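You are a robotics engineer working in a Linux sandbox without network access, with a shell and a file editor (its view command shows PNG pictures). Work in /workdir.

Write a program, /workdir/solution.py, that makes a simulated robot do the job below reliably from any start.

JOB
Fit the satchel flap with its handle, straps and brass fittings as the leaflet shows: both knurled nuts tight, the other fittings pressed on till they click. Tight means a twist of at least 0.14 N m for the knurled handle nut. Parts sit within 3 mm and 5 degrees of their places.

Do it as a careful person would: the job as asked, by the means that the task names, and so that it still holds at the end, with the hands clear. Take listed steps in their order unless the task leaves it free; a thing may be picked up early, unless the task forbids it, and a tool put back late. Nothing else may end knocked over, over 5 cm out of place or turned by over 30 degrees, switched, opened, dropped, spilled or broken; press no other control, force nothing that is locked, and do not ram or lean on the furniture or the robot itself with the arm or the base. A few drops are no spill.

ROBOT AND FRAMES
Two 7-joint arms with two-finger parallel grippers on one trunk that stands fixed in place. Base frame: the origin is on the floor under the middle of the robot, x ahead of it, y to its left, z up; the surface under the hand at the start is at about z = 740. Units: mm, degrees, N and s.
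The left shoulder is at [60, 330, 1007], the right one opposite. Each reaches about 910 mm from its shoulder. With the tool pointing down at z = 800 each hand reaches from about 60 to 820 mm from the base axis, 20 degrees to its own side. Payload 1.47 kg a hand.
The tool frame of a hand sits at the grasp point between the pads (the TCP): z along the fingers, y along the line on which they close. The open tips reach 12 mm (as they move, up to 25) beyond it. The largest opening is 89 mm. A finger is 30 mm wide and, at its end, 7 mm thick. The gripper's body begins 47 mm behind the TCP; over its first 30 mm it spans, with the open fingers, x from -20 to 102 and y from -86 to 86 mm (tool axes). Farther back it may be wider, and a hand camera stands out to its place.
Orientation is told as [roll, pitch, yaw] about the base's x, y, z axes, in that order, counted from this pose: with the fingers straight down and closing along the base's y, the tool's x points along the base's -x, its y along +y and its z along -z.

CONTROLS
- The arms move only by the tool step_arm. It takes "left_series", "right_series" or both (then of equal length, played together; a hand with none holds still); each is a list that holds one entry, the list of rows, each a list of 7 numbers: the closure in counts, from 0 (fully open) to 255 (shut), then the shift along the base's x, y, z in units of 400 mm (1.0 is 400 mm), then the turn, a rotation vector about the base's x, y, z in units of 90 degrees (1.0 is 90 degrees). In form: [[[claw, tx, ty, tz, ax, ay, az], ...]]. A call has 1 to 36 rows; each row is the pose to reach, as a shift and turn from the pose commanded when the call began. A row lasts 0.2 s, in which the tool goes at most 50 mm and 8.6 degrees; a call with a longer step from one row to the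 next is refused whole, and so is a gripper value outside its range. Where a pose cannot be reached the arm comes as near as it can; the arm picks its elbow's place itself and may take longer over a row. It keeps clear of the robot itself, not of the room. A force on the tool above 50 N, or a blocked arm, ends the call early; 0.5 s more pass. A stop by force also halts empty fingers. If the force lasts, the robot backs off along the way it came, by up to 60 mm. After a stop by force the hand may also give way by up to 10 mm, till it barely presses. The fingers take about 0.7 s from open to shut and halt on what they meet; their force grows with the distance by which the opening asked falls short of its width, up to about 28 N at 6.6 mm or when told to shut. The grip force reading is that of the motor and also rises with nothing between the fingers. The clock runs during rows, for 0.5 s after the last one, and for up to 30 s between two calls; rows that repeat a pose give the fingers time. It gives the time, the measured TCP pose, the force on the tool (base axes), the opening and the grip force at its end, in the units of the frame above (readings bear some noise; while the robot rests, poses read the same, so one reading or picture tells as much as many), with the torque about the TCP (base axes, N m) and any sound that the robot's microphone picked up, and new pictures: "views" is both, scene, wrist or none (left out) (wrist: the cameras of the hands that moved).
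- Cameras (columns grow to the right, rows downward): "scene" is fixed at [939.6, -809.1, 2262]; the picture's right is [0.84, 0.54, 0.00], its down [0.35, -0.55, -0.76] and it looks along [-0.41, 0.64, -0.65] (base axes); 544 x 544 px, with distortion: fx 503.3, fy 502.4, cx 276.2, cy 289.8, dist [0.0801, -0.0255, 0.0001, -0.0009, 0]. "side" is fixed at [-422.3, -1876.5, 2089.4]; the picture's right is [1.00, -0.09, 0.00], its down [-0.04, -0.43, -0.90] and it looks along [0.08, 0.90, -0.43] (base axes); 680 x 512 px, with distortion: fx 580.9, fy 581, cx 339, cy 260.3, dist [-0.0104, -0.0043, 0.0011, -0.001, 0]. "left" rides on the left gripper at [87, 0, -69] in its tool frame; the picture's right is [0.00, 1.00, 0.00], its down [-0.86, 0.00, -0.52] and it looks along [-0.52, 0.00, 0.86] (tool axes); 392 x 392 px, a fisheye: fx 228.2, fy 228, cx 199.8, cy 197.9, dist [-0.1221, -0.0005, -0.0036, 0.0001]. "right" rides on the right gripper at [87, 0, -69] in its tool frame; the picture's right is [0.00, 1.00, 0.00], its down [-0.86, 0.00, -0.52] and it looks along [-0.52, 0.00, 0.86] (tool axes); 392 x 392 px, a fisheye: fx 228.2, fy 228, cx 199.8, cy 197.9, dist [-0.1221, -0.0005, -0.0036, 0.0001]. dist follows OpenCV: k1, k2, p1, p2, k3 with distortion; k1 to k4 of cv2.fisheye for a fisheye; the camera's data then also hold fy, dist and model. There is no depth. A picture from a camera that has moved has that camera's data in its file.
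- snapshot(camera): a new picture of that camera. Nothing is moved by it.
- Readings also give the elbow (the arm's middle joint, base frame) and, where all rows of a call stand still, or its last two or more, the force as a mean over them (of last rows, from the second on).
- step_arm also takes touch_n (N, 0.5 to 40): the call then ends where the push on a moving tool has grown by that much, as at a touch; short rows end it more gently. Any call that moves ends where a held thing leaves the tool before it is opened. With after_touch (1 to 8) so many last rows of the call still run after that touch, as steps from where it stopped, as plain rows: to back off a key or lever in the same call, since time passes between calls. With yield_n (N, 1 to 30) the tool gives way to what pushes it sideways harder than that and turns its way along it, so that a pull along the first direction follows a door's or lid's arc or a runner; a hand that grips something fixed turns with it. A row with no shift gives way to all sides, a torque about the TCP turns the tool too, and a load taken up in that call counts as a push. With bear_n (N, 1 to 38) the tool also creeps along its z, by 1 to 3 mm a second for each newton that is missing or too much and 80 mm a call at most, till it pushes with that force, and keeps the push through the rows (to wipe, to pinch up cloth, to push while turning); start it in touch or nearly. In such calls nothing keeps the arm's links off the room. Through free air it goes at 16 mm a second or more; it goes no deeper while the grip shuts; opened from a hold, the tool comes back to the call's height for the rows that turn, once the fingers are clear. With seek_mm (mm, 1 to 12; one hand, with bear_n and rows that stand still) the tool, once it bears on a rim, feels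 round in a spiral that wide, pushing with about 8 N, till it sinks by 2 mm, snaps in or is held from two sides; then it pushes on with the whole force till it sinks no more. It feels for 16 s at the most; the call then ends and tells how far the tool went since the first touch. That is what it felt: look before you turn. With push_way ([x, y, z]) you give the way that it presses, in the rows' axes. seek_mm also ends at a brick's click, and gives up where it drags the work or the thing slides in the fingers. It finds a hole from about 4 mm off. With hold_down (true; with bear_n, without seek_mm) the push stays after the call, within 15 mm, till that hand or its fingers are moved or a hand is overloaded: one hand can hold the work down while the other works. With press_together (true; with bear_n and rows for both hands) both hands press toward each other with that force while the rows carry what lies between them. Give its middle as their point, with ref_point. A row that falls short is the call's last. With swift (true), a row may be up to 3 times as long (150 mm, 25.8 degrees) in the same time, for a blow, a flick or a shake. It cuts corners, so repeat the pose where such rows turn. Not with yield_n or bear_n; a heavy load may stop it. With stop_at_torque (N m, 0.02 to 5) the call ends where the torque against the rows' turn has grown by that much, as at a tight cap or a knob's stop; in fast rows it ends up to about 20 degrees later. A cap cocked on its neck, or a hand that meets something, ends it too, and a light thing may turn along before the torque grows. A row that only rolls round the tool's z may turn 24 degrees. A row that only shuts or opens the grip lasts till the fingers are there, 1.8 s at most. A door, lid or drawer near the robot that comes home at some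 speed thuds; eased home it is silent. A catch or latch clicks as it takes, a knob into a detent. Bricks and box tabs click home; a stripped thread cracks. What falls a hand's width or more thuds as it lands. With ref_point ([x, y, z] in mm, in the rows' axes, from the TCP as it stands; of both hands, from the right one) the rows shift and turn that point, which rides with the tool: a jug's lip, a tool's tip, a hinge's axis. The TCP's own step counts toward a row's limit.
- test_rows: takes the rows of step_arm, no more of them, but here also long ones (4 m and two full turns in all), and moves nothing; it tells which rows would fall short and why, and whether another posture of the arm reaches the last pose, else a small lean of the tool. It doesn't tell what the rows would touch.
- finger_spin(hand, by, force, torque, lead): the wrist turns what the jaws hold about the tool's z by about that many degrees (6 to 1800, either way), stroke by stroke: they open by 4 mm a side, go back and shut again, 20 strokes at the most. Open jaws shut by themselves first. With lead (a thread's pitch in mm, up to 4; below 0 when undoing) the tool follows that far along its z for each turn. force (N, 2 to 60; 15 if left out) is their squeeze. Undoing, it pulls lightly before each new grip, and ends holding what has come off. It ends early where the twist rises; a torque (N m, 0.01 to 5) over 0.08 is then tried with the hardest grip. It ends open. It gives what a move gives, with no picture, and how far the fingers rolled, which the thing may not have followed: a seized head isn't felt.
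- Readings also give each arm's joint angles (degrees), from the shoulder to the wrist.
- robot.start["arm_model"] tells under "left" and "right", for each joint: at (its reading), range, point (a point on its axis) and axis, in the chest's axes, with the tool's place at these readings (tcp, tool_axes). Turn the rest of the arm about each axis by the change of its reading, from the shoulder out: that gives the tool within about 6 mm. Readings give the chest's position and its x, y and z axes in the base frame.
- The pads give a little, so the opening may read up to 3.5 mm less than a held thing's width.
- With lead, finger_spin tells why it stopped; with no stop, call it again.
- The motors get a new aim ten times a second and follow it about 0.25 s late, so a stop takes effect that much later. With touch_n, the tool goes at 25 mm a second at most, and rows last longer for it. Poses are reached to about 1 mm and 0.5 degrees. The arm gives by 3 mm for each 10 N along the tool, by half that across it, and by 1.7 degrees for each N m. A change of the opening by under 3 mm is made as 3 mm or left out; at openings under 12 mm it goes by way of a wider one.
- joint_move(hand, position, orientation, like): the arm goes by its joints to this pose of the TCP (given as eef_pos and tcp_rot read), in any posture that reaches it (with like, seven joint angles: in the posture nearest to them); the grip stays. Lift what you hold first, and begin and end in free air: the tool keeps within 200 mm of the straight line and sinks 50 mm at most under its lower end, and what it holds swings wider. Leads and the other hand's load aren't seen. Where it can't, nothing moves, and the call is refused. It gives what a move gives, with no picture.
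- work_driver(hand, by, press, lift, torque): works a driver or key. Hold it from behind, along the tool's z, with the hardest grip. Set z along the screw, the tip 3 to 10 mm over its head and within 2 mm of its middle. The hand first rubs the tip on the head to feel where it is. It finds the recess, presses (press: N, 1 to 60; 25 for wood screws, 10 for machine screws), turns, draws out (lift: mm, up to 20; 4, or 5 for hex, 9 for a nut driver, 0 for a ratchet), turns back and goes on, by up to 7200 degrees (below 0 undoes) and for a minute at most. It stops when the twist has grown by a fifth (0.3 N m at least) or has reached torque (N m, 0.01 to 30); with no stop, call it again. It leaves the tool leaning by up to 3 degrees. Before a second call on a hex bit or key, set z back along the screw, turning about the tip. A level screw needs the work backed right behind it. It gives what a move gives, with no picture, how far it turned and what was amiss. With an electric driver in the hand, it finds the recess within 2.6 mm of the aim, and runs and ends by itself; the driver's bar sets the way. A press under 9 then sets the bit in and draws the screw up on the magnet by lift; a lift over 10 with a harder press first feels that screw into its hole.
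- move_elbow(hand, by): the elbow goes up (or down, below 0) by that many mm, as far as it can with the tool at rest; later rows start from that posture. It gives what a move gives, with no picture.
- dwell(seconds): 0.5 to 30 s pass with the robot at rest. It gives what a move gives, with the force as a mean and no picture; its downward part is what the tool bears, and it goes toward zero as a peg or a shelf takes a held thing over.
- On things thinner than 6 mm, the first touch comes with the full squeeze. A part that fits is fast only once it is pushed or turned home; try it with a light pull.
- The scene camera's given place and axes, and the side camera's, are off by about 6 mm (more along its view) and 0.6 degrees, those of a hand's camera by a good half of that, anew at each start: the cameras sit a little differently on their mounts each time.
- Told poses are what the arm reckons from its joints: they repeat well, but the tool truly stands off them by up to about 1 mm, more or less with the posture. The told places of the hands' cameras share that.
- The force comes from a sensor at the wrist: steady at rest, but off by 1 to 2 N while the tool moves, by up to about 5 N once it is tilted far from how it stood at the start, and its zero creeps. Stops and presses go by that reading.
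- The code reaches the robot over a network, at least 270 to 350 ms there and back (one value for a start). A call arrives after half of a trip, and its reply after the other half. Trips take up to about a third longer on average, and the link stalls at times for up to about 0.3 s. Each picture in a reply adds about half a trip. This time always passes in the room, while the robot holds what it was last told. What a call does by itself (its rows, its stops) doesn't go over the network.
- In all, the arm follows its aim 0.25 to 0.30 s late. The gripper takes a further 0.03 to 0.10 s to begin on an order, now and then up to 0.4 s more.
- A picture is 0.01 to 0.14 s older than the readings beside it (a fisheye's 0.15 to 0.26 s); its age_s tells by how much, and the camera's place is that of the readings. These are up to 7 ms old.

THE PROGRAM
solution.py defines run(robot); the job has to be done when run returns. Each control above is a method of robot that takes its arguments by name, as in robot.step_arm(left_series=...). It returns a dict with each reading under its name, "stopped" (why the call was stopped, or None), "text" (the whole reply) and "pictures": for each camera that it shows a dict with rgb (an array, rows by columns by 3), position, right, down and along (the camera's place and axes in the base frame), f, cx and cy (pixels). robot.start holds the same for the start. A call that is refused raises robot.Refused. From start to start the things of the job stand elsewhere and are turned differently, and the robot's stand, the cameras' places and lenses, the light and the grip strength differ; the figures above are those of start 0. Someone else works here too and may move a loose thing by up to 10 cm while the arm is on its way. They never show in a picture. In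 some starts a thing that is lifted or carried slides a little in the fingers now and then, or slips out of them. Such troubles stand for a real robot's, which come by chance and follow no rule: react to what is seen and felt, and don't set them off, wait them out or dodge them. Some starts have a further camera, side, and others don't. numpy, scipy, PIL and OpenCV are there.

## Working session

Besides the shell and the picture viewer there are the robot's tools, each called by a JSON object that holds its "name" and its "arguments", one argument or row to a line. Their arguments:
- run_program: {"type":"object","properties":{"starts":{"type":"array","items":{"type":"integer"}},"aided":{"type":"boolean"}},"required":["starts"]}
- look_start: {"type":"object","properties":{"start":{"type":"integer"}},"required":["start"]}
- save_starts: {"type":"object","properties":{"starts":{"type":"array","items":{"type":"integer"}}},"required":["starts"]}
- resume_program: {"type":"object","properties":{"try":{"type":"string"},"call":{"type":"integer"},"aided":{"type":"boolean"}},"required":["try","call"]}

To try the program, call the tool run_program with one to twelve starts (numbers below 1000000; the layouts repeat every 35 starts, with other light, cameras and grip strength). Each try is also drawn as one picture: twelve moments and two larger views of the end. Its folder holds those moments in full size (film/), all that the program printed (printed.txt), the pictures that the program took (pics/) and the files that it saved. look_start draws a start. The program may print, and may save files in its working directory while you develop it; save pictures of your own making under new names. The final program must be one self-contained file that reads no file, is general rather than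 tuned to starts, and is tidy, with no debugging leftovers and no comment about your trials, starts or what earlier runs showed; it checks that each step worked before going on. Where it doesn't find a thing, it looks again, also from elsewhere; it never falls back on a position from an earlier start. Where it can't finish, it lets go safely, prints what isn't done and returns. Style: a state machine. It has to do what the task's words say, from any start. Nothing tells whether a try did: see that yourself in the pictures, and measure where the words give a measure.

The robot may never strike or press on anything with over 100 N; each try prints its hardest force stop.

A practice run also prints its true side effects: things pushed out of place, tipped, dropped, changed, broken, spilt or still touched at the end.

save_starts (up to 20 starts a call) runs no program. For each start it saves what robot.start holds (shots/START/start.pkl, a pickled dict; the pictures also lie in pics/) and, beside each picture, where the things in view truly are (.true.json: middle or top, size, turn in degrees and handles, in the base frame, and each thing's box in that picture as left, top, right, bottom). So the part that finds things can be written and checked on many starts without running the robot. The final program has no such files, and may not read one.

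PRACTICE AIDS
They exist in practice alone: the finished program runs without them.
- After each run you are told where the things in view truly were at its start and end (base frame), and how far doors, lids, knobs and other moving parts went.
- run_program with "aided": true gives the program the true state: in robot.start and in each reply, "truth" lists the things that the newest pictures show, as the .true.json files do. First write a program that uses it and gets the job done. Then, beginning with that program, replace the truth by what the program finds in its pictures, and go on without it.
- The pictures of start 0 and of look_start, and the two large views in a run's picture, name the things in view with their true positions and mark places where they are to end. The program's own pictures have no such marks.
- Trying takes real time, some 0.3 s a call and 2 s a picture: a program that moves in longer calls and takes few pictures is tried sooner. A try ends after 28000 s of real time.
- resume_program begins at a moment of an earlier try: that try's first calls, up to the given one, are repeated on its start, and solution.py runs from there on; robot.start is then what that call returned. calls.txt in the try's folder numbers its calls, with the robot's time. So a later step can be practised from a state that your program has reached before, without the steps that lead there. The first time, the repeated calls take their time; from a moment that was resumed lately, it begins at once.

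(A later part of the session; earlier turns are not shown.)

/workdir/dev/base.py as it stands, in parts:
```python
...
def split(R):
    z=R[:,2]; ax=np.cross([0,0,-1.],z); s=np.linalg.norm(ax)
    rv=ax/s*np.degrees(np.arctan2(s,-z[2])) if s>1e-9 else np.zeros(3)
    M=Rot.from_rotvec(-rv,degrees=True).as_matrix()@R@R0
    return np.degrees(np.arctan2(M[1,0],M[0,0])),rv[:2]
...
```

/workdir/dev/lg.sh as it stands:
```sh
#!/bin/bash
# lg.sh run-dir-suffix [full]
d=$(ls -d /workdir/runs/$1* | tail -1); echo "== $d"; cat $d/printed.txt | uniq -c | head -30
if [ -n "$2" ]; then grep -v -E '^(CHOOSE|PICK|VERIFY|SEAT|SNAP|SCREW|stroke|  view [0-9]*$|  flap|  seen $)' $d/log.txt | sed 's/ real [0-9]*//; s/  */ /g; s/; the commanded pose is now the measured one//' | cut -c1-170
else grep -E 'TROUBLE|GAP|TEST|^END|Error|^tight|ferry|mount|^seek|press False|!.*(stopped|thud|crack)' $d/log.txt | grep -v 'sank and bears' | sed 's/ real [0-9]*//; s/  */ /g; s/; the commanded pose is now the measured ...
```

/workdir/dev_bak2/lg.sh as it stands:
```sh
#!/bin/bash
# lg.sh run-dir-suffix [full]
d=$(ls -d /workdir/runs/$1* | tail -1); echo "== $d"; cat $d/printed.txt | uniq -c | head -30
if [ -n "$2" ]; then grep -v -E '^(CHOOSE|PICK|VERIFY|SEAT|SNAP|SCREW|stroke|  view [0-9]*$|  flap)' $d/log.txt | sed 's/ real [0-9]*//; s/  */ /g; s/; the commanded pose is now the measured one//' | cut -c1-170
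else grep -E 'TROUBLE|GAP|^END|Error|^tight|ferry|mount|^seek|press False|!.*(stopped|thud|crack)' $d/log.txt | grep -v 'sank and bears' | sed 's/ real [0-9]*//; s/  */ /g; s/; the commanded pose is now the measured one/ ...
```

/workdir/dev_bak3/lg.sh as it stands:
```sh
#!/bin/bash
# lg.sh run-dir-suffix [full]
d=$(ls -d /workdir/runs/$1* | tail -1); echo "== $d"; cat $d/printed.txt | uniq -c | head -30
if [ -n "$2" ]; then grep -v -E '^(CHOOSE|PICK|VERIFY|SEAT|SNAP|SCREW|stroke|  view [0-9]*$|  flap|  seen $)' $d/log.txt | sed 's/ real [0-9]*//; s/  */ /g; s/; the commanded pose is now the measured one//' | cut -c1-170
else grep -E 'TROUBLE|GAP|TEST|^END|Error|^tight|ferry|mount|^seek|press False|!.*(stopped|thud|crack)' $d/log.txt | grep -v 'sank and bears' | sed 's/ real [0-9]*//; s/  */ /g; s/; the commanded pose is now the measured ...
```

```bash
cd /workdir; dev/lg.sh 033_start2 | sed -n '19,22p'; grep -n -A60 -m1 'APPROACH.*rivet cap' runs/033_start2/log.txt | head -5;  dev/lg.sh 033_start2 f | awk '/APPROACH.*rivet cap/{c++} c>=1' | head -110 | cut -c1-130
```

```text
seek [-0.9 5.5 0. 0. -0. 0.1] [ 0.1 -0.1 0.7]
seek [-0.9 -3.1 -0.3 0.2 -0.3 0.2] [ 0.1 -0.5 0.5]
 TEST left hand would fall short: row 11, 12 (row 11: joint 2, 7 at its end (1 is at the shoulder); short by 7.0 mm and 68.0 degrees; another posture of the arm reaches t
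 TROUBLE Trouble('the left arm cannot get there from its posture')
225:APPROACH call 307 t 727 real 961 rivet cap
226-  view 41 true [ 3.1 -3.9] z 740.0 740.0 yaw 119.0 0.0 tilt 0
227-  seen 
228-  move 24 left 240.0 15.0 0.0 0.0  [650. 104. 753. 398.] [344.6 114.7 740.    0. ] J [25. -7.  4.]
229-PICK call 310 t 734 real 967 rivet cap
APPROACH call 307 t 727 rivet cap
 view 41 true [ 3.1 -3.9] z 740.0 740.0 yaw 119.0 0.0 tilt 0
 move 24 left 240.0 15.0 0.0 0.0 [650. 104. 753. 398.] [344.6 114.7 740. 0. ] J [25. -7. 4.]
 grip 14.0 [-0.4 -0.3 -0.4 0.1 -0.2 -0.1]
ALIGN call 312 t 739 rivet cap
 view 42 true [ 0.8 -2.3] z 766.0 765.8 yaw 157.0 37.7 tilt 1
held rivet cap [-1.76 0.44 0. 0. ] 0.44
lower [ 0.3 -0.1 7. -0.2 0.3 0.1] [ 0.8 -0.6 0.5]
 TROUBLE Trouble('the rivet cap does not go on its posts')
RECOVER call 317 t 750 rivet cap
SET_DOWN call 319 t 753 rivet cap
 down [ 380.2 50.5 769.1 -119.9 14.9 0.1] [0.2 0.2 0.9]
APPROACH call 324 t 763 rivet cap
 view 43 true [-3.1 -3.6] z 740.0 740.0 yaw 120.0 0.1 tilt 0
 move 19 left 30.0 15.0 0.0 0.0 [649. 103. 753. 608.] [ 378.5 50. 740. -359.9] J [34. 3. 13.]
 grip 14.0 [-0.6 0.1 0.6 0. 0. -0.1]
ALIGN call 329 t 776 rivet cap
 view 44 true [-0.1 -1.8] z 766.0 766.0 yaw 8.0 -111.9 tilt 0
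held rivet cap [-2.59 1.31 0. 0. ] 0.49
lower [0.2 0.2 6.8 0.1 0.1 0.1] [ 0.6 -0.9 0.6]
 bear 14 [648.8 96.8 786.7 -81.8 15.3 0.6] [ 1.9 -2.4 9.7] 0
 bear 22 [650. 96.8 781.8 -81.7 15.8 1. ] [ 2.8 -2.1 18.3] 0
 bear 30 [650. 96.9 781.7 -81.8 16. 1.1] [-2.3 1.7 33.4] 0
 bear 1 [649.2 98.3 781.8 -81.8 15.1 0.1] [ 3.1 -1.1 1.6] 0
press False -1.3
 TROUBLE Trouble('the rivet cap did not click')
RECOVER call 339 t 797 rivet cap
 view 45 true [-0.8 -3.3] z 752.0 751.7 yaw -6.0 -111.8 tilt 40
verify rivet cap [1.2 0.9 0. 0. ] 0.54
 grip 14.0 [-0.3 -0.3 -0. -0.2 0. 0.1]
 bear 14 [649.7 100.5 783.2 -82.2 15.3 0.5] [-0.5 -0.3 13.6] 0
 bear 22 [649.6 100.5 781.1 -82. 15.4 0.7] [-1.7 0. 19.7] 0
 bear 30 [649.7 100.5 781. -82.1 15.4 0.8] [-5.1 2.3 30.8] 0
 bear 1 [649.1 100.6 781.1 -82.1 15.1 -0.1] [ 1.8 -2.6 0.3] 0
press False -2.9
 TROUBLE Trouble('the rivet cap did not click')
RECOVER call 351 t 817 rivet cap
 view 46 true [ 1.3 -3.6] z 752.0 750.1 yaw -10.0 -112.1 tilt 34
verify rivet cap [0.7 0.9 0. 0. ] 0.51
 grip 14.0 [ 0.2 0.5 0.3 -0.1 0.1 -0.1]
 bear 14 [649.8 101.8 783.9 -82.1 15.3 0.4] [-2.6 1.4 15.5] 0
 bear 22 [649.8 102. 781.2 -82.1 15.4 0.5] [-3.8 2.5 22.2] 0
 bear 30 [649.9 101.7 781. -81.9 15. 0.7] [-4.6 3.4 29. ] 0
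 bear 1 [649.9 101.4 781.3 -82. 14.7 -0.1] [1. 0.2 0.3] 0
press False -3.0
 TROUBLE Trouble('the rivet cap did not click')
RECOVER call 363 t 838 rivet cap
 view 47 true [ 0.4 -2.6] z 753.0 750.0 yaw -13.0 -112.0 tilt 21
verify rivet cap [-0.8 -0.1 0. 0. ] 0.53
 grip 14.0 [ 0.4 -0.3 -0.1 -0.1 0.2 0.1]
 bear 14 [649.9 100.4 782.4 -82. 15.5 0.6] [-1.6 0.8 12.8] 0
 bear 22 [649.8 101.4 781.2 -81.9 15.5 0.7] [-2.5 1.5 19.4] 0
 bear 30 [649.9 101.3 781.1 -81.9 15.4 0.8] [-3.6 1.8 27.3] 0
 bear 1 [649.9 101.1 782.4 -82. 15.2 0.2] [2.3 0. 2. ] 0
press False -1.5
 TROUBLE Trouble('the rivet cap did not click')
RECOVER call 375 t 859 rivet cap
 view 48 true [ 0.5 -2.2] z 754.0 751.5 yaw -18.0 -112.0 tilt 0
verify rivet cap [-1.8 -0.8 0. 0. ] 0.53
 grip 13.6 [ 0. 0.1 -0.2 -0. -0.3 -0.1]
 ! 383 ['heard: snap']
 bear 14 [650.1 100.6 782.5 -82. 15.2 0.4] [-1.7 0.4 12.3] 1
 bear 1 [650.3 100.5 782.5 -82.1 15. -0. ] [ 0.8 -1. 0.2] 1
press True -1.3
 view 49 true [ 0.1 -1.2] z 753.0 751.7 yaw -17.0 -112.1 tilt 0
verify rivet cap [-1.1 -0.2 0. 0. ] 0.52
APPROACH call 388 t 880 rivet cap
 GAP 392 24 [9.0, -13.0, -2.0] [454.0, 311.0, 916.0]
 view 50 true [ 2.4 -0.1] z 740.0 740.0 yaw -83.0 0.0 tilt 0
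 move 25 left 90.0 15.0 0.0 0.0 [616. 337. 753. 368.] [422.9 367.5 740. 0. ] J [-0. -6. 2.]
 grip 14.0 [ 0.2 0.1 0.3 0.1 -0.1 -0.2]
ALIGN call 394 t 896 rivet cap
 view 51 true [-0.4 2. ] z 766.0 766.0 yaw -75.0 8.0 tilt 1
held rivet cap [-1.68 0.1 0. 0. ] 0.49
lower [ 0.2 0.1 6.8 -0.1 0.1 -0.2] [-0.1 0.4 1. ]
 bear 7 [617.3 339.9 789.4 98. 15. -0.5] [-0.8 0.2 6.4] 1
 bear 14 [617. 338.1 783. 98.1 15. -0.4] [ 0.8 -2. 5.7] 1
 ! 401 ['heard: snap']
 bear 21 [617.3 337.5 781.2 98.2 14.9 -0.4] [-4.4 -1.6 21.8] 2
 bear 1 [617.2 339.3 781.4 98.3 15. 0.1] [-1. -2.2 0.4] 2
press True -1.4
 view 52 true [-0.8 3.2] z 753.0 751.6 yaw -66.0 8.3 tilt 0
verify rivet cap [ 1. -1.4 0. 0. ] 0.54
APPROACH call 406 t 918 rivet cap
 view 53 true [ 1.5 -2.2] z 740.0 740.0 yaw 89.0 0.0 tilt 0
 move 5 left 300.0 0.0 0.0 0.0 [582. 127. 749. 398.] [ 342.3 -106.1 740. 0. ] J [37. 21. 21.]
 grip 13.6 [-0. 0.3 -0.2 -0. 0. 0.3]
ALIGN call 412 t 935 rivet cap
 view 54 true [ 2.8 -0.5] z 760.0 759.8 yaw 127.0 38.1 tilt 0
held rivet cap [-1.36 -0.19 0. 0. ] 0.48
lower [ 0.7 -0.2 6.8 -0.2 -0.1 0.1] [ 0.1 -0.2 0.4]
 ! 418 ['stopped in row 6 (left hand): it sank and bears again, or is held from two sides']
seek [ 3.8 -1.3 1.1 -0.2 0.5 0.1] [ 1. -0.7 0.8]
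 bear 7 [586.7 126.2 776.1 -21.8 0.8 0.2] [ 0.1 -0.1 6.6] 2
 bear 14 [586.7 126.1 775.9 -21.9 1.2 0.2] [-0.9 -0.4 13.2] 2
 bear 21 [586.4 126.5 774.4 -21.8 1.2 0.1] [-4.1 2. 21.9] 2
 bear 1 [586.7 126.8 774.7 -21.8 0.5 0.2] [ 1.2 -0.8 0.5] 2
press False -0.6
 TROUBLE Trouble('the rivet cap did not click')
RECOVER call 423 t 961 rivet cap
 view 55 true [ 3.4 -1. ] z 749.0 748.4 yaw 136.0 38.2 tilt 0
verify rivet cap [ 5.4 -5.6 0. 0. ] 0.52
 TROUBLE Trouble('the rivet cap does not sit at its place')
RECOVER call 428 t 968 rivet cap
SEARCH call 430 t 971 rivet cap
 view 56 true [ 3.4 -1. ] z 749.0 748.4 yaw 136.0 38.2 tilt 0
 seen [(0, [588.0, 127.0, 748.0, -322.0], np.float64(0.54)), (0, [588.0, 127.0, 747.0, 0.0], np.float64(0.53)), (90, [585.0, 126.0
APPROACH call 432 t 974 rivet cap
 view 57 true [ 1.3 -0.6] z 749.0 748.4 yaw 136.0 38.2 tilt 0
 seen [(0, [586.0, 126.0, 748.0, -322.0], np.float64(0.54)), (0, [585.0, 126.0, 747.0, 0.0], np.float64(0.55)), (90, [661.0, 83.0,
```

```bash
cd /workdir; for r in 033_start18 029_start2; do dev/lg.sh $r f | awk '/APPROACH.*rivet cap/{c++} c>=1' | grep -E 'move|held|lower|seek|press|verify|bear' | head -28 | cut -c1-110; echo; done
```

```text
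 move 22 left 300.0 15.0 0.0 0.0 [735. 120. 753. 332.] [ 425.3 -169.4 740. 0. ] J [43. 28. 12.]
held rivet cap [-0.94 0.68 0. 0. ] 0.48
lower [ 0.6 0.7 1.3 0.1 -0.1 0.2] [1. 0.8 0.1]
 bear 7 [733.6 116.4 783.2 -88.2 15. 0.6] [0.1 1.7 6.4] 0
 bear 14 [733.8 116.8 782.4 -88.3 15.1 0.9] [-2. 2.9 14.3] 1
 bear 1 [734. 116.7 782.3 -88.3 15. 0.3] [1.1 1.6 1.4] 1
press True 0.2
verify rivet cap [0. 0.8 0. 0. ] 0.52
 move 23 left 315.0 15.0 0.0 0.0 [728. 355. 753. 496.] [ 505.1 -122.7 740. 0. ] J [36. 30. 10.]
held rivet cap [-0.04 -0.04 0. 0. ] 0.53
lower [ 0. -0.7 1.1 -0.3 -0.2 -0.1] [-0.7 -0.4 0.3]
 bear 7 [728.6 358.1 783.6 91.2 14.8 -0.4] [-1.8 -0.7 7.3] 1
 bear 14 [728.5 357.8 782.4 91.1 14.8 -0.7] [-4.3 -1.3 13.9] 2
 bear 1 [728.5 358. 782.4 91.2 14.8 -0.2] [ 0.4 -2. 0.1] 2
press True -0.4
verify rivet cap [-0.9 -0.2 0. 0. ] 0.53
 move 5 left 315.0 0.0 0.0 0.0 [669. 151. 749. 391.] [ 557.9 -133.7 740. 0. ] J [39. 52. 6.]
held rivet cap [-0.31 0.17 0. 0. ] 0.51
lower [-0.3 0.3 4.7 -0.2 -0.1 0.1] [-1.6 -0.2 0.5]
 bear 7 [668.1 150.8 776.1 -13.7 0.1 0.1] [-4.9 1.1 8.1] 2
 bear 14 [667.6 151. 774.8 -13.7 0.3 0.1] [-7.6 2. 15. ] 3
 bear 1 [667.9 150.9 774.7 -13.7 0.1 0. ] [ 0. -0.2 -2.1] 3
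press True -0.6
verify rivet cap [-0.4 0.7 0. 0. ] 0.55
 move 19 left 315.0 15.0 0.0 0.0 [631. 150. 749. 392.] [ 622.6 -181.9 740. 0. ] J [39. 56. 6.]
held rivet cap [-1. -0.07 0. 0. ] 0.47
lower [-0.3 0. 0.9 0.2 0. -0.2] [-1. -0.3 0.5]
 bear 7 [634.8 149.2 779.5 -13.3 15.3 -0.2] [-2.5 0.3 7.6] 3

 move 22 left 270.0 15.0 0.0 [661. 95. 753. 368.] [343.7 113. 740. 0. ] J [ 41. -12. -10.]
held rivet cap [-0.52 0.26 0. 0. ] 0.43
lower [ 0.2 0.7 1.4 -0. 0.1] [ 0.9 -0.4 0.4]
 bear 7 [660.4 91.8 783.6 -81.6 15.2] [ 2. -0.2 6.1] 0
 bear 14 [660.3 92.4 782.6 -81.6 15.2] [ 0.4 0.5 12.2] 1
 bear 1 [659.9 92. 782.5 -81.5 15. ] [2.1 0.4 0.5] 1
press True 0.1
verify rivet cap [0.8 0.5 0. 0. ] 0.53
 move 24 left 330.0 15.0 0.0 [626. 327. 753. 488.] [422.6 370. 740. 0. ] J [ 26. -16. -40.]
held rivet cap [-0.63 0.17 0. 0. ] 0.53
lower [ 0.4 -0.2 1.1 0. -0.1] [-0.6 0.4 0.6]
 bear 7 [626.8 330.3 783.8 98.2 14.9] [-1.3 -0.3 6.5] 1
 bear 14 [626.4 330.2 782.7 98.3 14.8] [-1.7 -1.3 15.1] 2
 bear 1 [626.3 330.4 782.7 98.2 14.9] [ 0.9 -1.6 0.4] 2
press True -0.2
verify rivet cap [0. 0.4 0. 0. ] 0.55
 move 5 left 300.0 0.0 0.0 [592. 118. 749. 398.] [ 343.4 -107.7 740. 0. ] J [44. 20. 14.]
held rivet cap [0.06 0.43 0. 0. ] 0.59
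lower [-0.1 0. 4.2 0.1 0. ] [ 0.4 -0.1 0.3]
 bear 7 [589.8 118. 776.8 -21.7 0.3] [-1.1 0.6 7.9] 2
 bear 14 [589.2 118.2 775.6 -21.8 0.4] [-3.7 1.1 14.3] 3
 bear 1 [589.4 118.1 775.6 -21.8 0.1] [ 0.4 -0.2 0.5] 3
press True -0.3
verify rivet cap [0.2 1.1 0. 0. ] 0.55
 move 5 left 315.0 0.0 0.0 [554. 113. 749. 383.] [ 492.7 -213.4 740. 0. ] J [47. 57. 9.]
held rivet cap [-0.21 0.27 0. 0. ] 0.51
lower [-0. 0.2 4.1 0.2 0. ] [-0.8 0.1 -0.2]
 bear 7 [554. 112.5 776.6 -21.5 0.4] [-1.1 0.6 6.8] 3
```

```bash
cd /workdir; grep -h 'mount' runs/029_start2/log.txt runs/033_start2/log.txt;  dev/lg.sh 033_start2 f | head -100 | grep -v -E '^(APPROACH|ALIGN| grip)' | cut -c1-150; grep -h '  flap' runs/033_start2/log.txt | head -20 | tr '\n' ' '
```

```text
  mount [-2.64 -0.26 -3.16 -0.17  0.41 -0.36] [572.1 200.8 739.5 278.4] 705
  mount [ 3.8   0.96 -6.03 -0.08  0.32 -0.21] [574.8 199.8 740.  279.1] 77
  mount [-2.11  1.63 -6.28 -0.17  0.27 -0.33] [571.7 200.8 743.3 278.2] 738
  mount [ 2.07  1.19 -6.25 -0.1   0.42 -0.08] [568.5 203.3 740.  279.2] 111
  mount [-2.32 -0.1  -3.48 -0.19  0.31 -0.29] [559.9 217.9 739.9 276.6] 612
== /workdir/runs/033_start2
      1 approach: the left arm cannot get there from its posture
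      1 seat: the rivet cap does not go on its posts
      5 snap: the rivet cap did not click
      1 verify: the rivet cap does not sit at its place
      1 snap: the rivet cap did not click
      1 verify: the rivet cap does not sit at its place
      1 pick: the fingers did not close on the rivet cap
      1 snap: the rivet cap did not click
      1 verify: the rivet cap does not sit at its place
      1 snap: the rivet cap did not click
      1 verify: the rivet cap does not sit at its place
      3 approach: the rivet cap is out of reach
      4 not done: rivet cap
      2 not done: strap keeper
      1 not done: name card frame
      1 not done: oval turn lock
PREPARE call 0 t 0 
SURVEY call 2 t 8 
CALIBRATE call 10 t 28 
 mount [-2.11 1.63 -6.28 -0.17 0.27 -0.33] [571.7 200.8 743.3 278.2] 738
LIST_PARTS call 18 t 54 
 parts bar(553,440,754):0.31 handle(404,183,740):0.44 strap(550,561,754):0.43 strap(551,500,754):0.42 tab(540,-76,754):0.48 tab(570,-23,754):0.42 fram
 view 13 true [ 0.2 -0.5] z 754.0 754.0 yaw 1.0 1.4 tilt 0
 seen [(0, [548.0, 440.0, 754.0, 1.0], np.float64(0.33)), (0, [553.0, 440.0, 754.0, 1.0], np.float64(0.33))]
 move 1 left 0.0 0.0 0.0 0.0 [641. 211. 745. 278.] [548.4 439.6 754. 1.5] J [ 15. 19. -29.]
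 view 14 true [ 0.6 -3.7] z 771.0 771.0 yaw -82.0 -81.6 tilt 0
held handle bar [ 4.3 -0.1 0. -0.1] 0.34
lower [ 0.7 -0.9 -0.1 -0.1 0. -0. ] [-1.2 -0.3 3. ]
 view 15 true [0.2 0.3] z 745.0 744.9 yaw -82.0 -81.9 tilt 0
verify handle bar [ 1.1 0.6 0. -0.1] 0.44
 view 16 true [-0.1 -1.2] z 754.0 754.0 yaw -29.0 -28.4 tilt 0
 seen [(0, [569.0, -23.0, 754.0, 332.0], np.float64(0.47)), (0, [540.0, -8.0, 740.0, 152.0], np.float64(0.33)), (0, [568.0, -23.0, 754.0, 332.0], np.f
 move 0 left 0.0 0.0 0.0 0.0 [657. 97. 749. 278.] [568.5 -23.4 754. 331.5] J [ 46. 35. -14.]
 view 17 true [-0.6 -1.4] z 769.0 769.5 yaw -81.0 -81.6 tilt 0
held ring tab [-1.22 0.06 0. 0.31] 0.52
lower [ 0.9 -0.9 16.3 0. -0.1 0.2] [ 0.1 -0.3 0.1]
 ! 40 ['stopped in row 6 (left hand): it sank and bears again, or is held from two sides']
seek [-0.9 5.5 0. 0. -0. 0.1] [ 0.1 -0.1 0.7]
 view 18 true [ 0.5 -2.8] z 749.0 749.0 yaw -82.0 -81.8 tilt 0
verify ring tab [-1.6 -0.1 0. -0.5] 0.56
 view 19 true [-0.3 -0.8] z 754.0 754.0 yaw -29.0 -29.5 tilt 0
 move 2 left 0.0 0.0 0.0 0.0 [623. 326. 749. 458.] [539.7 -75.6 754. 331.2] J [48. 36. -9.]
 view 20 true [-0.4 1.6] z 770.0 770.0 yaw 99.0 98.3 tilt 0
held ring tab [-0.84 0.06 0. 0.37] 0.5
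lower [ 0.4 -0.4 16.2 0.1 0. 0.1] [ 0.1 -0.4 0.5]
 ! 54 ['stopped in row 6 (left hand): it sank and bears again, or is held from two sides']
seek [-0.9 -3.1 -0.3 0.2 -0.3 0.2] [ 0.1 -0.5 0.5]
 view 21 true [0.3 2. ] z 749.0 748.7 yaw 99.0 98.8 tilt 0
verify ring tab [-1.6 -0.6 0. 0. ] 0.53
 TEST left hand would fall short: row 11, 12 (row 11: joint 2, 7 at its end (1 is at the shoulder); short by 7.0 mm and 68.0 degrees; another posture 
 TROUBLE Trouble('the left arm cannot get there from its posture')
RECOVER call 59 t 186 rolled handle
SEARCH call 61 t 189 rolled handle
 view 22 true [ 2.8 -1.5] z 738.0 740.0 yaw -83.0 98.1 tilt 0
 seen [(0, [405.0, 183.0, 740.0, 97.0], np.float64(0.5)), (0, [405.0, 183.0, 740.0, 97.0], np.float64(0.5)), (0, [377.0, 325.0, 740.0, 105.0], np.floa
 view 23 true [ 2.3 -1.7] z 738.0 740.0 yaw -83.0 97.5 tilt 0
 seen [(0, [407.0, 182.0, 740.0, 97.0], np.float64(0.42)), (0, [407.0, 182.0, 740.0, 97.0], np.float64(0.42))]
 move 8 left 180.0 0.0 0.0 0.0 [639. 212. 753. 459.] [407. 181.8 740. 97.3] J [29. -8. -6.]
 view 24 true [-0.2 -0.5] z 772.0 770.8 yaw -81.0 98.7 tilt 0
held rolled handle [ 0.66 0.96 0. -0.41] 0.37
lower [ 1. -0.8 5.4 0.1 -0.6 -0.1] [ 0.4 -0.8 -0.4]
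 view 25 true [-1.9 1.6] z 751.0 758.4 yaw -81.0 98.9 tilt 0
verify rolled handle [ 1.4 -0.2 0. 0.2] 0.46
 move 12 right 15.0 0.0 0.0 0.0 ferry0 tip0 [ 537. -169. 740. 0.] [ 658.5 -146.8 740. 0. ] J [-2. 4. 17.]
CALIBRATE call 80 t 240 knurled handle nut
 view 26 true [ 0.5 -1.2] z 740.0 740.0 yaw 69.0 0.0 tilt 0
 mount [ 2.07 1.19 -6.25 -0.1 0.42 -0.08] [568.5 203.3 740. 279.2] 111
 view 27 true [ 0.5 -1.2] z 740.0 740.0 yaw 69.0 0.0 tilt 0
 move 12 right 15.0 0.0 0.0 0.0 ferry0 tip0 [ 537. -169. 740. 0.] [ 657.3 -147.2 740. 0. ] J [ 7. 39. 13.]
SET_DOWN call 88 t 262 knurled handle nut
 down [ 537.5 -168.9 769.3 15. -0.1 0.1] [0.1 0.3 0. ]
 view 28 true [ 1.4 -0.1] z 740.0 740.0 yaw 68.0 -0.0 tilt 0
 move 0 left 330.0 0.0 0.0 0.0 [651. 130. 757. 324.] [ 537.4 -169.2 740. -0. ] J [38. 56. 16.]
 view 29 true [0.8 0.7] z 775.0 775.4 yaw 165.0 96.3 tilt 0
held knurled handle nut [-2.29 0.09 0. 0. ] 0.73
lower [0.3 0. 8.4 0. 0.1 0.1] [ 0.5 -0.5 0.1]
seek [-1. 2.8 3.7 -0.1 0. 0.2] [-4.5 0.4 8.4]
tight True [ 0.03 0.03 -0.13] 18
 view 30 true [0.2 0.5] z 757.0 757.9 yaw 155.0 78.0 tilt 0
verify knurled handle nut [-1.8 1. 0. 0. ] 0.73
  flap [571.8 200.6 743.4 278.2] 85   flap [571.7 200.5 743.2 278.2] 149   flap [571.6 200.2 743.5 278.2] 76   flap [570.9 202.2 743.5 278.5] 114   flap [571.5 202.  743.1 278.5] 77   flap [570.1 201.5 742.7 278.8] 130   flap [569.8 201.5 743.1 278.8] 123   flap [568.5 203.3 743.6 279.2] 153   flap [568.3 202.2 742.8 279.2] 79   flap [566.8 205.8 742.9 279. ] 101   flap [567.6 205.7 743.1 279. ] 80   flap [566.1 207.9 742.9 277.9] 89   flap [563.3 205.7 740.  277.9] 36   flap [564.7 209.6 743.3 277.7] 107   flap [561.3 210.6 740.  277.6] 53   flap [564.3 210.8 742.6 277.9] 89   flap [563.4 210.4 743.2 278. ] 82   flap [563.6 210.5 743.7 277.9] 77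   flap [563.4 210.8 743.7 277.9] 68   flap [563.7 211.  743.8 277.9] 67 
```

```bash
cd /workdir; for s in 2 5 7 9 11 18; do echo $s; grep -h 'mount' runs/029_start$s/log.txt | head -1;  grep -h 'mount' runs/033_start$s/log.txt | head -3; done; git diff --no-index dev_bak2/p8_job.py dev/p8_job.py | grep -A14 'def calibrate' | head -40
```

```text
2
  mount [-2.64 -0.26 -3.16 -0.17  0.41 -0.36] [572.1 200.8 739.5 278.4] 705
  mount [-2.11  1.63 -6.28 -0.17  0.27 -0.33] [571.7 200.8 743.3 278.2] 738
  mount [ 2.07  1.19 -6.25 -0.1   0.42 -0.08] [568.5 203.3 740.  279.2] 111
  mount [-2.32 -0.1  -3.48 -0.19  0.31 -0.29] [559.9 217.9 739.9 276.6] 612
5
  mount [-3.88  1.39 -3.63 -0.29  0.45 -0.02] [546.5 277.3 740.5 272.2] 631
  mount [-4.09  1.46 -3.44 -0.23  0.49 -0.08] [546.5 277.3 740.2 272.3] 647
  mount [-3.76  1.76 -3.6  -0.21  0.4  -0.02] [545.9 278.4 740.6 271.8] 425
  mount [ 1.27 -1.28 -1.39  0.39  0.29 -0.43] [548.5 279.2 740.  268.6] 139
7
  mount [ 1.22 -0.99 -6.81 -0.13  0.11 -0.26] [590.1 275.6 740.2  90.6] 577
  mount [ 1.34 -1.1  -6.45 -0.11  0.08 -0.23] [590.2 275.7 739.9  90.5] 580
  mount [-0.1   0.07 -6.18 -0.02 -0.38 -1.18] [590.9 275.7 740.   90.8] 114
  mount [ 0.95 -0.87 -6.57 -0.11  0.18 -0.35] [591.8 272.5 740.1  90.2] 509
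9
  mount [-0.58  1.23  8.45 -0.6   0.38  0.19] [414.  227.8 740.8 276.2] 501
  mount [-0.52  0.02 10.13 -0.65  0.37  0.26] [414.2 227.9 738.8 276.1] 482
  mount [-0.62  0.84  8.97 -0.63  0.42  0.09] [414.1 227.5 740.  276.3] 488
  mount [ 2.92  3.06  3.35  0.18 -0.03  0.41] [414.1 227.5 740.  276.3] 163
11
  mount [ 2.61  0.65 -5.01 -0.07  0.22 -0.51] [713.4 347.3 740.8 268.8] 551
  mount [ 2.27  0.33 -4.34 -0.02  0.32 -0.59] [713.7 347.1 739.9 268.9] 543
  mount [ 2.34  2.08 -1.17 -0.14  0.25 -0.2 ] [676.7 344.4 740.  269. ] 81
18
  mount [-0.93  1.81 -1.26 -0.25  0.32 -0.61] [662.  231.9 740.1 270.5] 669
  mount [-0.95  1.74 -0.94 -0.24  0.34 -0.54] [661.8 231.7 739.5 270.4] 657
  mount [ 1.13  0.45 -4.49 -0.06 -0.13 -0.39] [661.2 236.  740.  271.5] 81bash: git: command not found
```

```bash
cd /workdir; grep -h TEST runs/033_*/log.txt | sed 's/left hand would fall short: //; s/(1 is at the shoulder)//' | cut -c1-170; dev/lg.sh 033_start5 f | tail -n +22 | head -120 | grep -v -E '^(APPROACH|ALIGN|RECOVER| seen| TEST)' | cut -c1-130
```

```text
  TEST row 10, 11, 12 (row 10: joint 7 at its end ; short by 7.0 mm and 62.0 degrees; another posture of the arm reaches the last pose)
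  TEST row 11, 12 (row 11: joint 7 at its end ; short by 15.0 mm and 97.0 degrees; another posture of the arm reaches the last pose)
  TEST row 11, 12 (row 11: joint 7 at its end ; short by 7.0 mm and 51.0 degrees; another posture of the arm reaches the last pose)
  TEST row 11, 12 (row 11: joint 7 at its end ; short by 8.0 mm and 83.0 degrees; another posture of the arm reaches the last pose)
  TEST row 11, 12 (row 11: joint 2, 7 at its end ; short by 7.0 mm and 68.0 degrees; another posture of the arm reaches the last pose)
  TEST row 11, 12 (row 11: joint 7 at its end ; short by 9.0 mm and 53.0 degrees; another posture of the arm reaches the last pose)
  TEST row 11, 12 (row 11: joint 7 at its end ; short by 8.0 mm and 53.0 degrees; another posture of the arm reaches the last pose)
  TEST row 11, 12 (row 11: joint 7 at its end ; short by 0.0 mm and 46.0 degrees; another posture of the arm reaches the last pose)
  TEST row 11, 12 (row 11: joint 7 at its end ; short by 8.0 mm and 147.0 degrees; another posture of the arm reaches the last pose)
  TEST row 10, 11, 12 (row 10: joint 7 at its end ; short by 3.0 mm and 103.0 degrees; another posture of the arm reaches the last pose)
  TEST row 11, 12 (row 11: joint 7 at its end ; short by 3.0 mm and 48.0 degrees; another posture of the arm reaches the last pose)
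  TEST row 11, 12 (row 11: joint 7 at its end ; short by 4.0 mm and 47.0 degrees; another posture of the arm reaches the last pose)
  TEST row 11, 12 (row 11: joint 7 at its end ; short by 3.0 mm and 60.0 degrees; another posture of the arm reaches the last pose)
      1 not done: name card frame
      1 not done: oval turn lock
PREPARE call 0 t 0 
SURVEY call 2 t 8 
CALIBRATE call 10 t 29 
 mount [-4.09 1.46 -3.44 -0.23 0.49 -0.08] [546.5 277.3 740.2 272.3] 647
LIST_PARTS call 18 t 55 
 parts bar(511,533,754):0.28 handle(376,320,740):0.44 strap(525,592,754):0.39 strap(538,651,754):0.35 tab(611,69,754):0.42 tab(624
 view 13 true [0.2 0.8] z 754.0 754.0 yaw -11.0 169.1 tilt 0
 move 1 left 180.0 0.0 0.0 0.0 [616. 280. 745. 452.] [510.8 533.8 754. 169. ] J [ -1. 16. -24.]
 grip 28.2 [ 0.4 -0.1 -0.3 0. -0.1 0.1]
 view 14 true [-0.6 -0.2] z 771.0 771.7 yaw -88.0 92.0 tilt 0
held handle bar [ 0.76 -0.1 0. 0.02] 0.43
 ! 29 ['stopped in row 8 (left hand): the held thing left the tool']
 TROUBLE Trouble('the part slipped out of the fingers')
SEARCH call 32 t 123 handle bar
 view 15 true [-0.5 1. ] z 745.0 754.1 yaw -88.0 92.0 tilt 0
 view 16 true [-0.7 1.3] z 745.0 747.0 yaw -88.0 92.2 tilt 0
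 move 7 left 0.0 0.0 0.0 0.0 [617. 280. 745. 272.] [ 616.1 280.5 747. -267.9] J [ 26. 28. -24.]
 grip 28.2 [ 0.2 0.1 0.7 -0. 0.1 0.2]
 TROUBLE Trouble('the left arm cannot get there from its posture')
SET_DOWN call 41 t 149 handle bar
 down [616.4 281. 770.2 92.1 0.1 0.2] [-0.1 -0.6 0.7]
 view 17 true [-0.4 0.1] z 745.0 747.0 yaw -88.0 92.1 tilt 0
 move 7 left 180.0 0.0 0.0 0.0 [617. 280. 745. 452.] [616.9 279.2 747. 92.2] J [ 7. 26. -3.]
 grip 28.2 [ 0.5 0. 0.5 -0.3 0.1 0.1]
 ! 54 ['stopped in row 4 (left hand): the held thing left the tool']
 TROUBLE Trouble('the part slipped out of the fingers')
SEARCH call 57 t 182 handle bar
 view 18 true [-0.6 0.1] z 745.0 771.3 yaw -88.0 91.9 tilt 0
 view 19 true [-0.6 0.1] z 745.0 771.3 yaw -88.0 91.9 tilt 0
 view 20 true [ 0.2 -0.2] z 745.0 747.0 yaw -88.0 91.9 tilt 0
 move 5 left 0.0 0.0 0.0 0.0 [617. 280. 745. 272.] [ 616.6 280.7 747. -268. ] J [ 24. 28. -21.]
 grip 28.2 [-0.5 -0.3 0.5 0.1 0. -0. ]
 TROUBLE Trouble('the left arm cannot get there from its posture')
SET_DOWN call 68 t 213 handle bar
 down [616.8 280.8 770. 92. 0. -0. ] [-0.1 -0.4 0.9]
 view 21 true [ 0.2 -0.1] z 745.0 747.0 yaw -88.0 92.0 tilt 0
 move 19 left 180.0 0.0 0.0 0.0 [617. 280. 745. 452.] [616.9 280. 747. 92. ] J [ 9. 26. -5.]
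 grip 28.2 [ 0.1 -0.1 0.7 -0.2 -0.3 -0.1]
 view 22 true [0. 1.3] z 777.0 771.7 yaw -88.0 91.8 tilt 0
held handle bar [-0.6 -0.3 0. 0.38] 0.29
 TROUBLE Trouble('the handle bar has slid in the fingers')
SET_DOWN call 83 t 246 handle bar
 down [616.7 279.4 770.4 -88.2 -0.3 -0.1] [-0.2 -0.7 0.9]
 view 23 true [-0.7 0.5] z 745.0 747.0 yaw -88.0 91.8 tilt 0
 move 35 left 180.0 0.0 0.0 0.0 [616. 281. 745. 452.] [ 616.7 279.9 747. -268.1] J [ 8. 26. -3.]
 grip 28.2 [ 0.1 -0.5 0.6 -0.1 0.1 0.1]
 view 24 true [-0.3 0.3] z 777.0 771.8 yaw -88.0 91.8 tilt 0
held handle bar [1.52 0.06 0. 0.35] 0.3
 TROUBLE Trouble('the handle bar has slid in the fingers')
SET_DOWN call 96 t 272 handle bar
 down [616.6 278.9 790. -88.2 0.1 0.2] [-0.2 -0.6 -0.2]
 view 25 true [-0.6 1.6] z 745.0 747.0 yaw -88.0 91.8 tilt 0
 move 19 left 180.0 0.0 0.0 0.0 [616. 281. 745. 452.] [ 616.2 280.2 747. -268.2] J [ 7. 26. -2.]
 grip 28.2 [-0. 0.4 0.4 0. 0.1 -0. ]
 view 26 true [-0.8 0.6] z 776.0 772.0 yaw -88.0 91.8 tilt 0
held handle bar [-0.24 -0.6 0. 0.23] 0.29
 TROUBLE Trouble('the handle bar has slid in the fingers')
SET_DOWN call 109 t 296 handle bar
 down [617.4 281. 790.4 -88.2 0. -0.3] [-0.8 -0.4 0.9]
 TROUBLE Trouble('the left arm cannot get there from its posture')
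SURVEY call 117 t 308 handle bar
CALIBRATE call 129 t 337 
 mount [-3.76 1.76 -3.6 -0.21 0.4 -0.02] [545.9 278.4 740.6 271.8] 425
LIST_PARTS call 137 t 362 
 parts bar(637,282,747):0.36 handle(376,321,740):0.42 strap(535,652,754):0.43 strap(524,593,754):0.42 tab(612,70,754):0.40 tab(625
 view 40 true [-1.6 0.2] z 745.0 747.0 yaw -88.0 91.9 tilt 180
 move 24 left 0.0 0.0 0.0 0.0 [616. 281. 745. 272.] [634.4 281.3 747. 91.6] J [ 33. 34. -34.]
 grip 28.2 [ 0.2 -0.3 0.8 0.1 -0.2 0.1]
 view 41 true [ 0.2 -0. ] z 777.0 771.9 yaw 92.0 -88.1 tilt 180
held handle bar [ 0.6 -0.2 0. 0.26] 0.3
 TROUBLE Trouble('the handle bar has slid in the fingers')
SET_DOWN call 147 t 420 handle bar
 down [635.5 281.7 770.4 91.6 -0.2 -0.1] [ 0.1 -0.8 1. ]
 view 42 true [-0.5 -1. ] z 745.0 747.0 yaw -88.0 91.6 tilt 180
 move 23 left 180.0 0.0 0.0 0.0 [616. 280. 745. 452.] [635. 281. 747. 91.7] J [ 7. 29. -3.]
 grip 28.2 [-0.6 -0.1 0.5 0.1 0.1 -0. ]
 view 43 true [-0.4 0.9] z 777.0 771.6 yaw -88.0 91.8 tilt 180
```

```bash
cd /workdir; dev/lg.sh 033_start5 f | awk '/slipped out/{c++} c>=3' | grep -v -E '^(APPROACH|ALIGN|RECOVER| seen| TEST| bear)' | cut -c1-130 | awk '/APPROACH|pointed strap/{f=1} 1' | sed -n '22,125p'
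```

```text
 view 13 true [0.2 0.8] z 754.0 754.0 yaw -11.0 169.1 tilt 0
 move 1 left 180.0 0.0 0.0 0.0 [616. 280. 745. 452.] [510.8 533.8 754. 169. ] J [ -1. 16. -24.]
 grip 28.2 [ 0.4 -0.1 -0.3 0. -0.1 0.1]
 view 14 true [-0.6 -0.2] z 771.0 771.7 yaw -88.0 92.0 tilt 0
held handle bar [ 0.76 -0.1 0. 0.02] 0.43
 ! 29 ['stopped in row 8 (left hand): the held thing left the tool']
 TROUBLE Trouble('the part slipped out of the fingers')
SEARCH call 32 t 123 handle bar
 view 15 true [-0.5 1. ] z 745.0 754.1 yaw -88.0 92.0 tilt 0
 view 16 true [-0.7 1.3] z 745.0 747.0 yaw -88.0 92.2 tilt 0
 move 7 left 0.0 0.0 0.0 0.0 [617. 280. 745. 272.] [ 616.1 280.5 747. -267.9] J [ 26. 28. -24.]
 grip 28.2 [ 0.2 0.1 0.7 -0. 0.1 0.2]
 TROUBLE Trouble('the left arm cannot get there from its posture')
SET_DOWN call 41 t 149 handle bar
 down [616.4 281. 770.2 92.1 0.1 0.2] [-0.1 -0.6 0.7]
 view 17 true [-0.4 0.1] z 745.0 747.0 yaw -88.0 92.1 tilt 0
 move 7 left 180.0 0.0 0.0 0.0 [617. 280. 745. 452.] [616.9 279.2 747. 92.2] J [ 7. 26. -3.]
 grip 28.2 [ 0.5 0. 0.5 -0.3 0.1 0.1]
 ! 54 ['stopped in row 4 (left hand): the held thing left the tool']
 TROUBLE Trouble('the part slipped out of the fingers')
SEARCH call 57 t 182 handle bar
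 view 18 true [-0.6 0.1] z 745.0 771.3 yaw -88.0 91.9 tilt 0
 view 19 true [-0.6 0.1] z 745.0 771.3 yaw -88.0 91.9 tilt 0
 view 20 true [ 0.2 -0.2] z 745.0 747.0 yaw -88.0 91.9 tilt 0
 move 5 left 0.0 0.0 0.0 0.0 [617. 280. 745. 272.] [ 616.6 280.7 747. -268. ] J [ 24. 28. -21.]
 grip 28.2 [-0.5 -0.3 0.5 0.1 0. -0. ]
 TROUBLE Trouble('the left arm cannot get there from its posture')
SET_DOWN call 68 t 213 handle bar
 down [616.8 280.8 770. 92. 0. -0. ] [-0.1 -0.4 0.9]
 view 21 true [ 0.2 -0.1] z 745.0 747.0 yaw -88.0 92.0 tilt 0
 move 19 left 180.0 0.0 0.0 0.0 [617. 280. 745. 452.] [616.9 280. 747. 92. ] J [ 9. 26. -5.]
 grip 28.2 [ 0.1 -0.1 0.7 -0.2 -0.3 -0.1]
 view 22 true [0. 1.3] z 777.0 771.7 yaw -88.0 91.8 tilt 0
held handle bar [-0.6 -0.3 0. 0.38] 0.29
 TROUBLE Trouble('the handle bar has slid in the fingers')
SET_DOWN call 83 t 246 handle bar
 down [616.7 279.4 770.4 -88.2 -0.3 -0.1] [-0.2 -0.7 0.9]
 view 23 true [-0.7 0.5] z 745.0 747.0 yaw -88.0 91.8 tilt 0
 move 35 left 180.0 0.0 0.0 0.0 [616. 281. 745. 452.] [ 616.7 279.9 747. -268.1] J [ 8. 26. -3.]
 grip 28.2 [ 0.1 -0.5 0.6 -0.1 0.1 0.1]
 view 24 true [-0.3 0.3] z 777.0 771.8 yaw -88.0 91.8 tilt 0
held handle bar [1.52 0.06 0. 0.35] 0.3
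 TROUBLE Trouble('the handle bar has slid in the fingers')
SET_DOWN call 96 t 272 handle bar
 down [616.6 278.9 790. -88.2 0.1 0.2] [-0.2 -0.6 -0.2]
 view 25 true [-0.6 1.6] z 745.0 747.0 yaw -88.0 91.8 tilt 0
 move 19 left 180.0 0.0 0.0 0.0 [616. 281. 745. 452.] [ 616.2 280.2 747. -268.2] J [ 7. 26. -2.]
 grip 28.2 [-0. 0.4 0.4 0. 0.1 -0. ]
 view 26 true [-0.8 0.6] z 776.0 772.0 yaw -88.0 91.8 tilt 0
held handle bar [-0.24 -0.6 0. 0.23] 0.29
 TROUBLE Trouble('the handle bar has slid in the fingers')
SET_DOWN call 109 t 296 handle bar
 down [617.4 281. 790.4 -88.2 0. -0.3] [-0.8 -0.4 0.9]
 TROUBLE Trouble('the left arm cannot get there from its posture')
SURVEY call 117 t 308 handle bar
CALIBRATE call 129 t 337 
 mount [-3.76 1.76 -3.6 -0.21 0.4 -0.02] [545.9 278.4 740.6 271.8] 425
LIST_PARTS call 137 t 362 
 parts bar(637,282,747):0.36 handle(376,321,740):0.42 strap(535,652,754):0.43 strap(524,593,754):0.42 tab(612,70,754):0.40 tab(625
 view 40 true [-1.6 0.2] z 745.0 747.0 yaw -88.0 91.9 tilt 180
 move 24 left 0.0 0.0 0.0 0.0 [616. 281. 745. 272.] [634.4 281.3 747. 91.6] J [ 33. 34. -34.]
 grip 28.2 [ 0.2 -0.3 0.8 0.1 -0.2 0.1]
 view 41 true [ 0.2 -0. ] z 777.0 771.9 yaw 92.0 -88.1 tilt 180
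held handle bar [ 0.6 -0.2 0. 0.26] 0.3
 TROUBLE Trouble('the handle bar has slid in the fingers')
SET_DOWN call 147 t 420 handle bar
 down [635.5 281.7 770.4 91.6 -0.2 -0.1] [ 0.1 -0.8 1. ]
 view 42 true [-0.5 -1. ] z 745.0 747.0 yaw -88.0 91.6 tilt 180
 move 23 left 180.0 0.0 0.0 0.0 [616. 280. 745. 452.] [635. 281. 747. 91.7] J [ 7. 29. -3.]
 grip 28.2 [-0.6 -0.1 0.5 0.1 0.1 -0. ]
 view 43 true [-0.4 0.9] z 777.0 771.6 yaw -88.0 91.8 tilt 180
held handle bar [ 0.24 -0.66 0. -0.17] 0.3
 TROUBLE Trouble('the handle bar has slid in the fingers')
SET_DOWN call 163 t 461 handle bar
 down [636.1 280.1 770.4 -88.2 0.1 -0. ] [ 0.1 -0.7 0.7]
 view 44 true [-0.1 0.8] z 745.0 747.0 yaw -88.0 91.8 tilt 180
 move 19 left 180.0 0.0 0.0 0.0 [616. 281. 745. 452.] [ 636.4 280.3 747. -268.2] J [ 7. 29. -3.]
 grip 28.2 [ 0.2 0.1 0.5 -0. 0.1 -0.1]
 view 45 true [0.3 0.5] z 776.0 771.1 yaw -88.0 91.8 tilt 180
held handle bar [ 0.16 -0.18 0. 0.09] 0.3
lower [ 0.2 -0.2 -1.8 0.2 0.1 -0. ] [ 0. -0.6 0.3]
 view 46 true [0.1 0.7] z 745.0 743.2 yaw -89.0 91.9 tilt 180
verify handle bar [ 1.1 -0.1 0. -0.2] 0.45
 view 47 true [-0.6 -1.3] z 754.0 754.0 yaw 12.0 13.9 tilt 0
 move 1 left 0.0 0.0 0.0 0.0 [619. 165. 749. 272.] [610.7 69.1 754. 13.1] J [ 39. 33. -16.]
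 grip 24.0 [ 0.1 0.3 0.2 0.3 -0.2 -0.1]
 view 48 true [-0.4 -1. ] z 770.0 770.3 yaw -88.0 -88.3 tilt 0
held ring tab [0.1 0. 0. 0.52] 0.54
lower [ 0.7 0.8 15.3 -0.1 -0.2 0.1] [ 0.1 -0.3 0.7]
 ! 190 ['stopped in row 6 (left hand): it sank and bears again, or is held from two sides']
seek [ 0.4 0.5 -0.2 -0.1 0.3 0.1] [ 0. -0.5 1.1]
 view 49 true [-0.7 -1.1] z 749.0 748.8 yaw -89.0 -88.3 tilt 0
verify ring tab [-0.5 0. 0. 0. ] 0.57
 view 50 true [-0.9 -1. ] z 754.0 754.0 yaw 12.0 12.2 tilt 0
 move 1 left 0.0 0.0 0.0 0.0 [613. 395. 749. 452.] [623.8 10.1 754. 12.5] J [37. 41. -9.]
 grip 24.0 [ 0.1 -0.2 0.4 -0.1 -0. -0.1]
 view 51 true [-0.1 0.2] z 770.0 769.8 yaw 92.0 91.5 tilt 0
held ring tab [-0.62 -0.3 0. -0.05] 0.5
lower [ 0.9 -0.7 15.9 -0.3 -0.1 0. ] [ 0. -1.5 0.6]
 ! 204 ['stopped in row 6 (left hand): it sank and bears again, or is held from two sides']
seek [-1.3 0.8 -0.4 -0.3 0.1 -0.1] [ 0.1 -1.4 0.5]
 view 52 true [0.1 1.5] z 749.0 748.6 yaw 92.0 91.4 tilt 0
verify ring tab [-0.1 -0.5 0. -0.6] 0.53
 view 53 true [1. 0.3] z 738.0 740.0 yaw 92.0 91.7 tilt 0
```

```bash
cd /workdir; cat > dev/lr.py <<'E'
#!/usr/bin/env python3
# lr.py run from-call to-call : the log between two calls
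import sys,glob,re
d=sorted(glob.glob(f'/workdir/runs/{sys.argv[1]}*'))[-1]; a,b=int(sys.argv[2]),int(sys.argv[3]); n=0
for l in open(d+'/log.txt'):
    m=re.match(r'([A-Z_]+) call (\d+)',l)
    if m: n=int(m[2]); l=f'{m[1]} {n}'+(' '+l.split()[-1] if m[1]=='APPROACH' else '')
    if not a<=n<=b or re.match(r'(CHOOSE|PICK|VERIFY|SEAT|SNAP|SCREW|stroke|  view \d*$|  flap|  seen $|  bear|RECOVER)',l): continue
    l=re.sub(r' +',' ',l.strip()).replace('np.float64','').replace('; the commanded pose is now the measured one','').replace('.0,',',').replace('.0]',']')
    print(l[:int(sys.argv[4]) if len(sys.argv)>4 else 140])
E
chmod +x dev/lr.py; for s in 5 7 9 11 18; do echo start $s; grep -B30 TROUBLE runs/033_start$s/log.txt | grep -E '^[A-Z_]+ call|TROUBLE' | grep -B1 TROUBLE | grep -v '^--' | paste - - | awk '{printf "%s:%s ", $3, substr($1,1,4)}'; echo; done
```

```text
start 5
27:SEAT 38:ALIG 52:ALIG 65:ALIG 79:ALIG 92:ALIG 105:ALIG 114:APPR 141:ALIG 159:ALIG 387:ALIG 398:PICK 484:ALIG 517:PICK 525:PICK 565:SNAP 572:VERI 602:SNAP 609:VERI 634:SNAP 641:VERI 648:APPR 652:APPR 658:APPR 
start 7
71:PICK 209:SEAT 214:SET_ 220:SET_ 225:SET_ 230:SET_ 326:ALIG 329:SET_ 375:ALIG 389:ALIG 414:APPR 445:SEAT 462:SEAT 553:ALIG 591:APPR 607:APPR 622:APPR 684:CHOO 704:CHOO 726:CHOO 748:CHOO 768:CHOO 790:CHOO 812:CHOO 834:CHOO 854:CHOO 876:CHOO 896:CHOO 918:CHOO 
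start 9
50:ALIG 58:APPR 64:APPR 70:APPR 74:SURV 107:APPR 115:APPR 129:APPR 193:PICK 202:PICK 211:PICK 220:PICK 223:SURV 262:PICK 269:APPR 277:APPR 309:PICK 318:PICK 327:PICK 336:PICK 
start 11
307:PICK 423:SEAT 480:APPR 502:APPR 513:ALIG 
start 18
49:ALIG 78:APPR 
```

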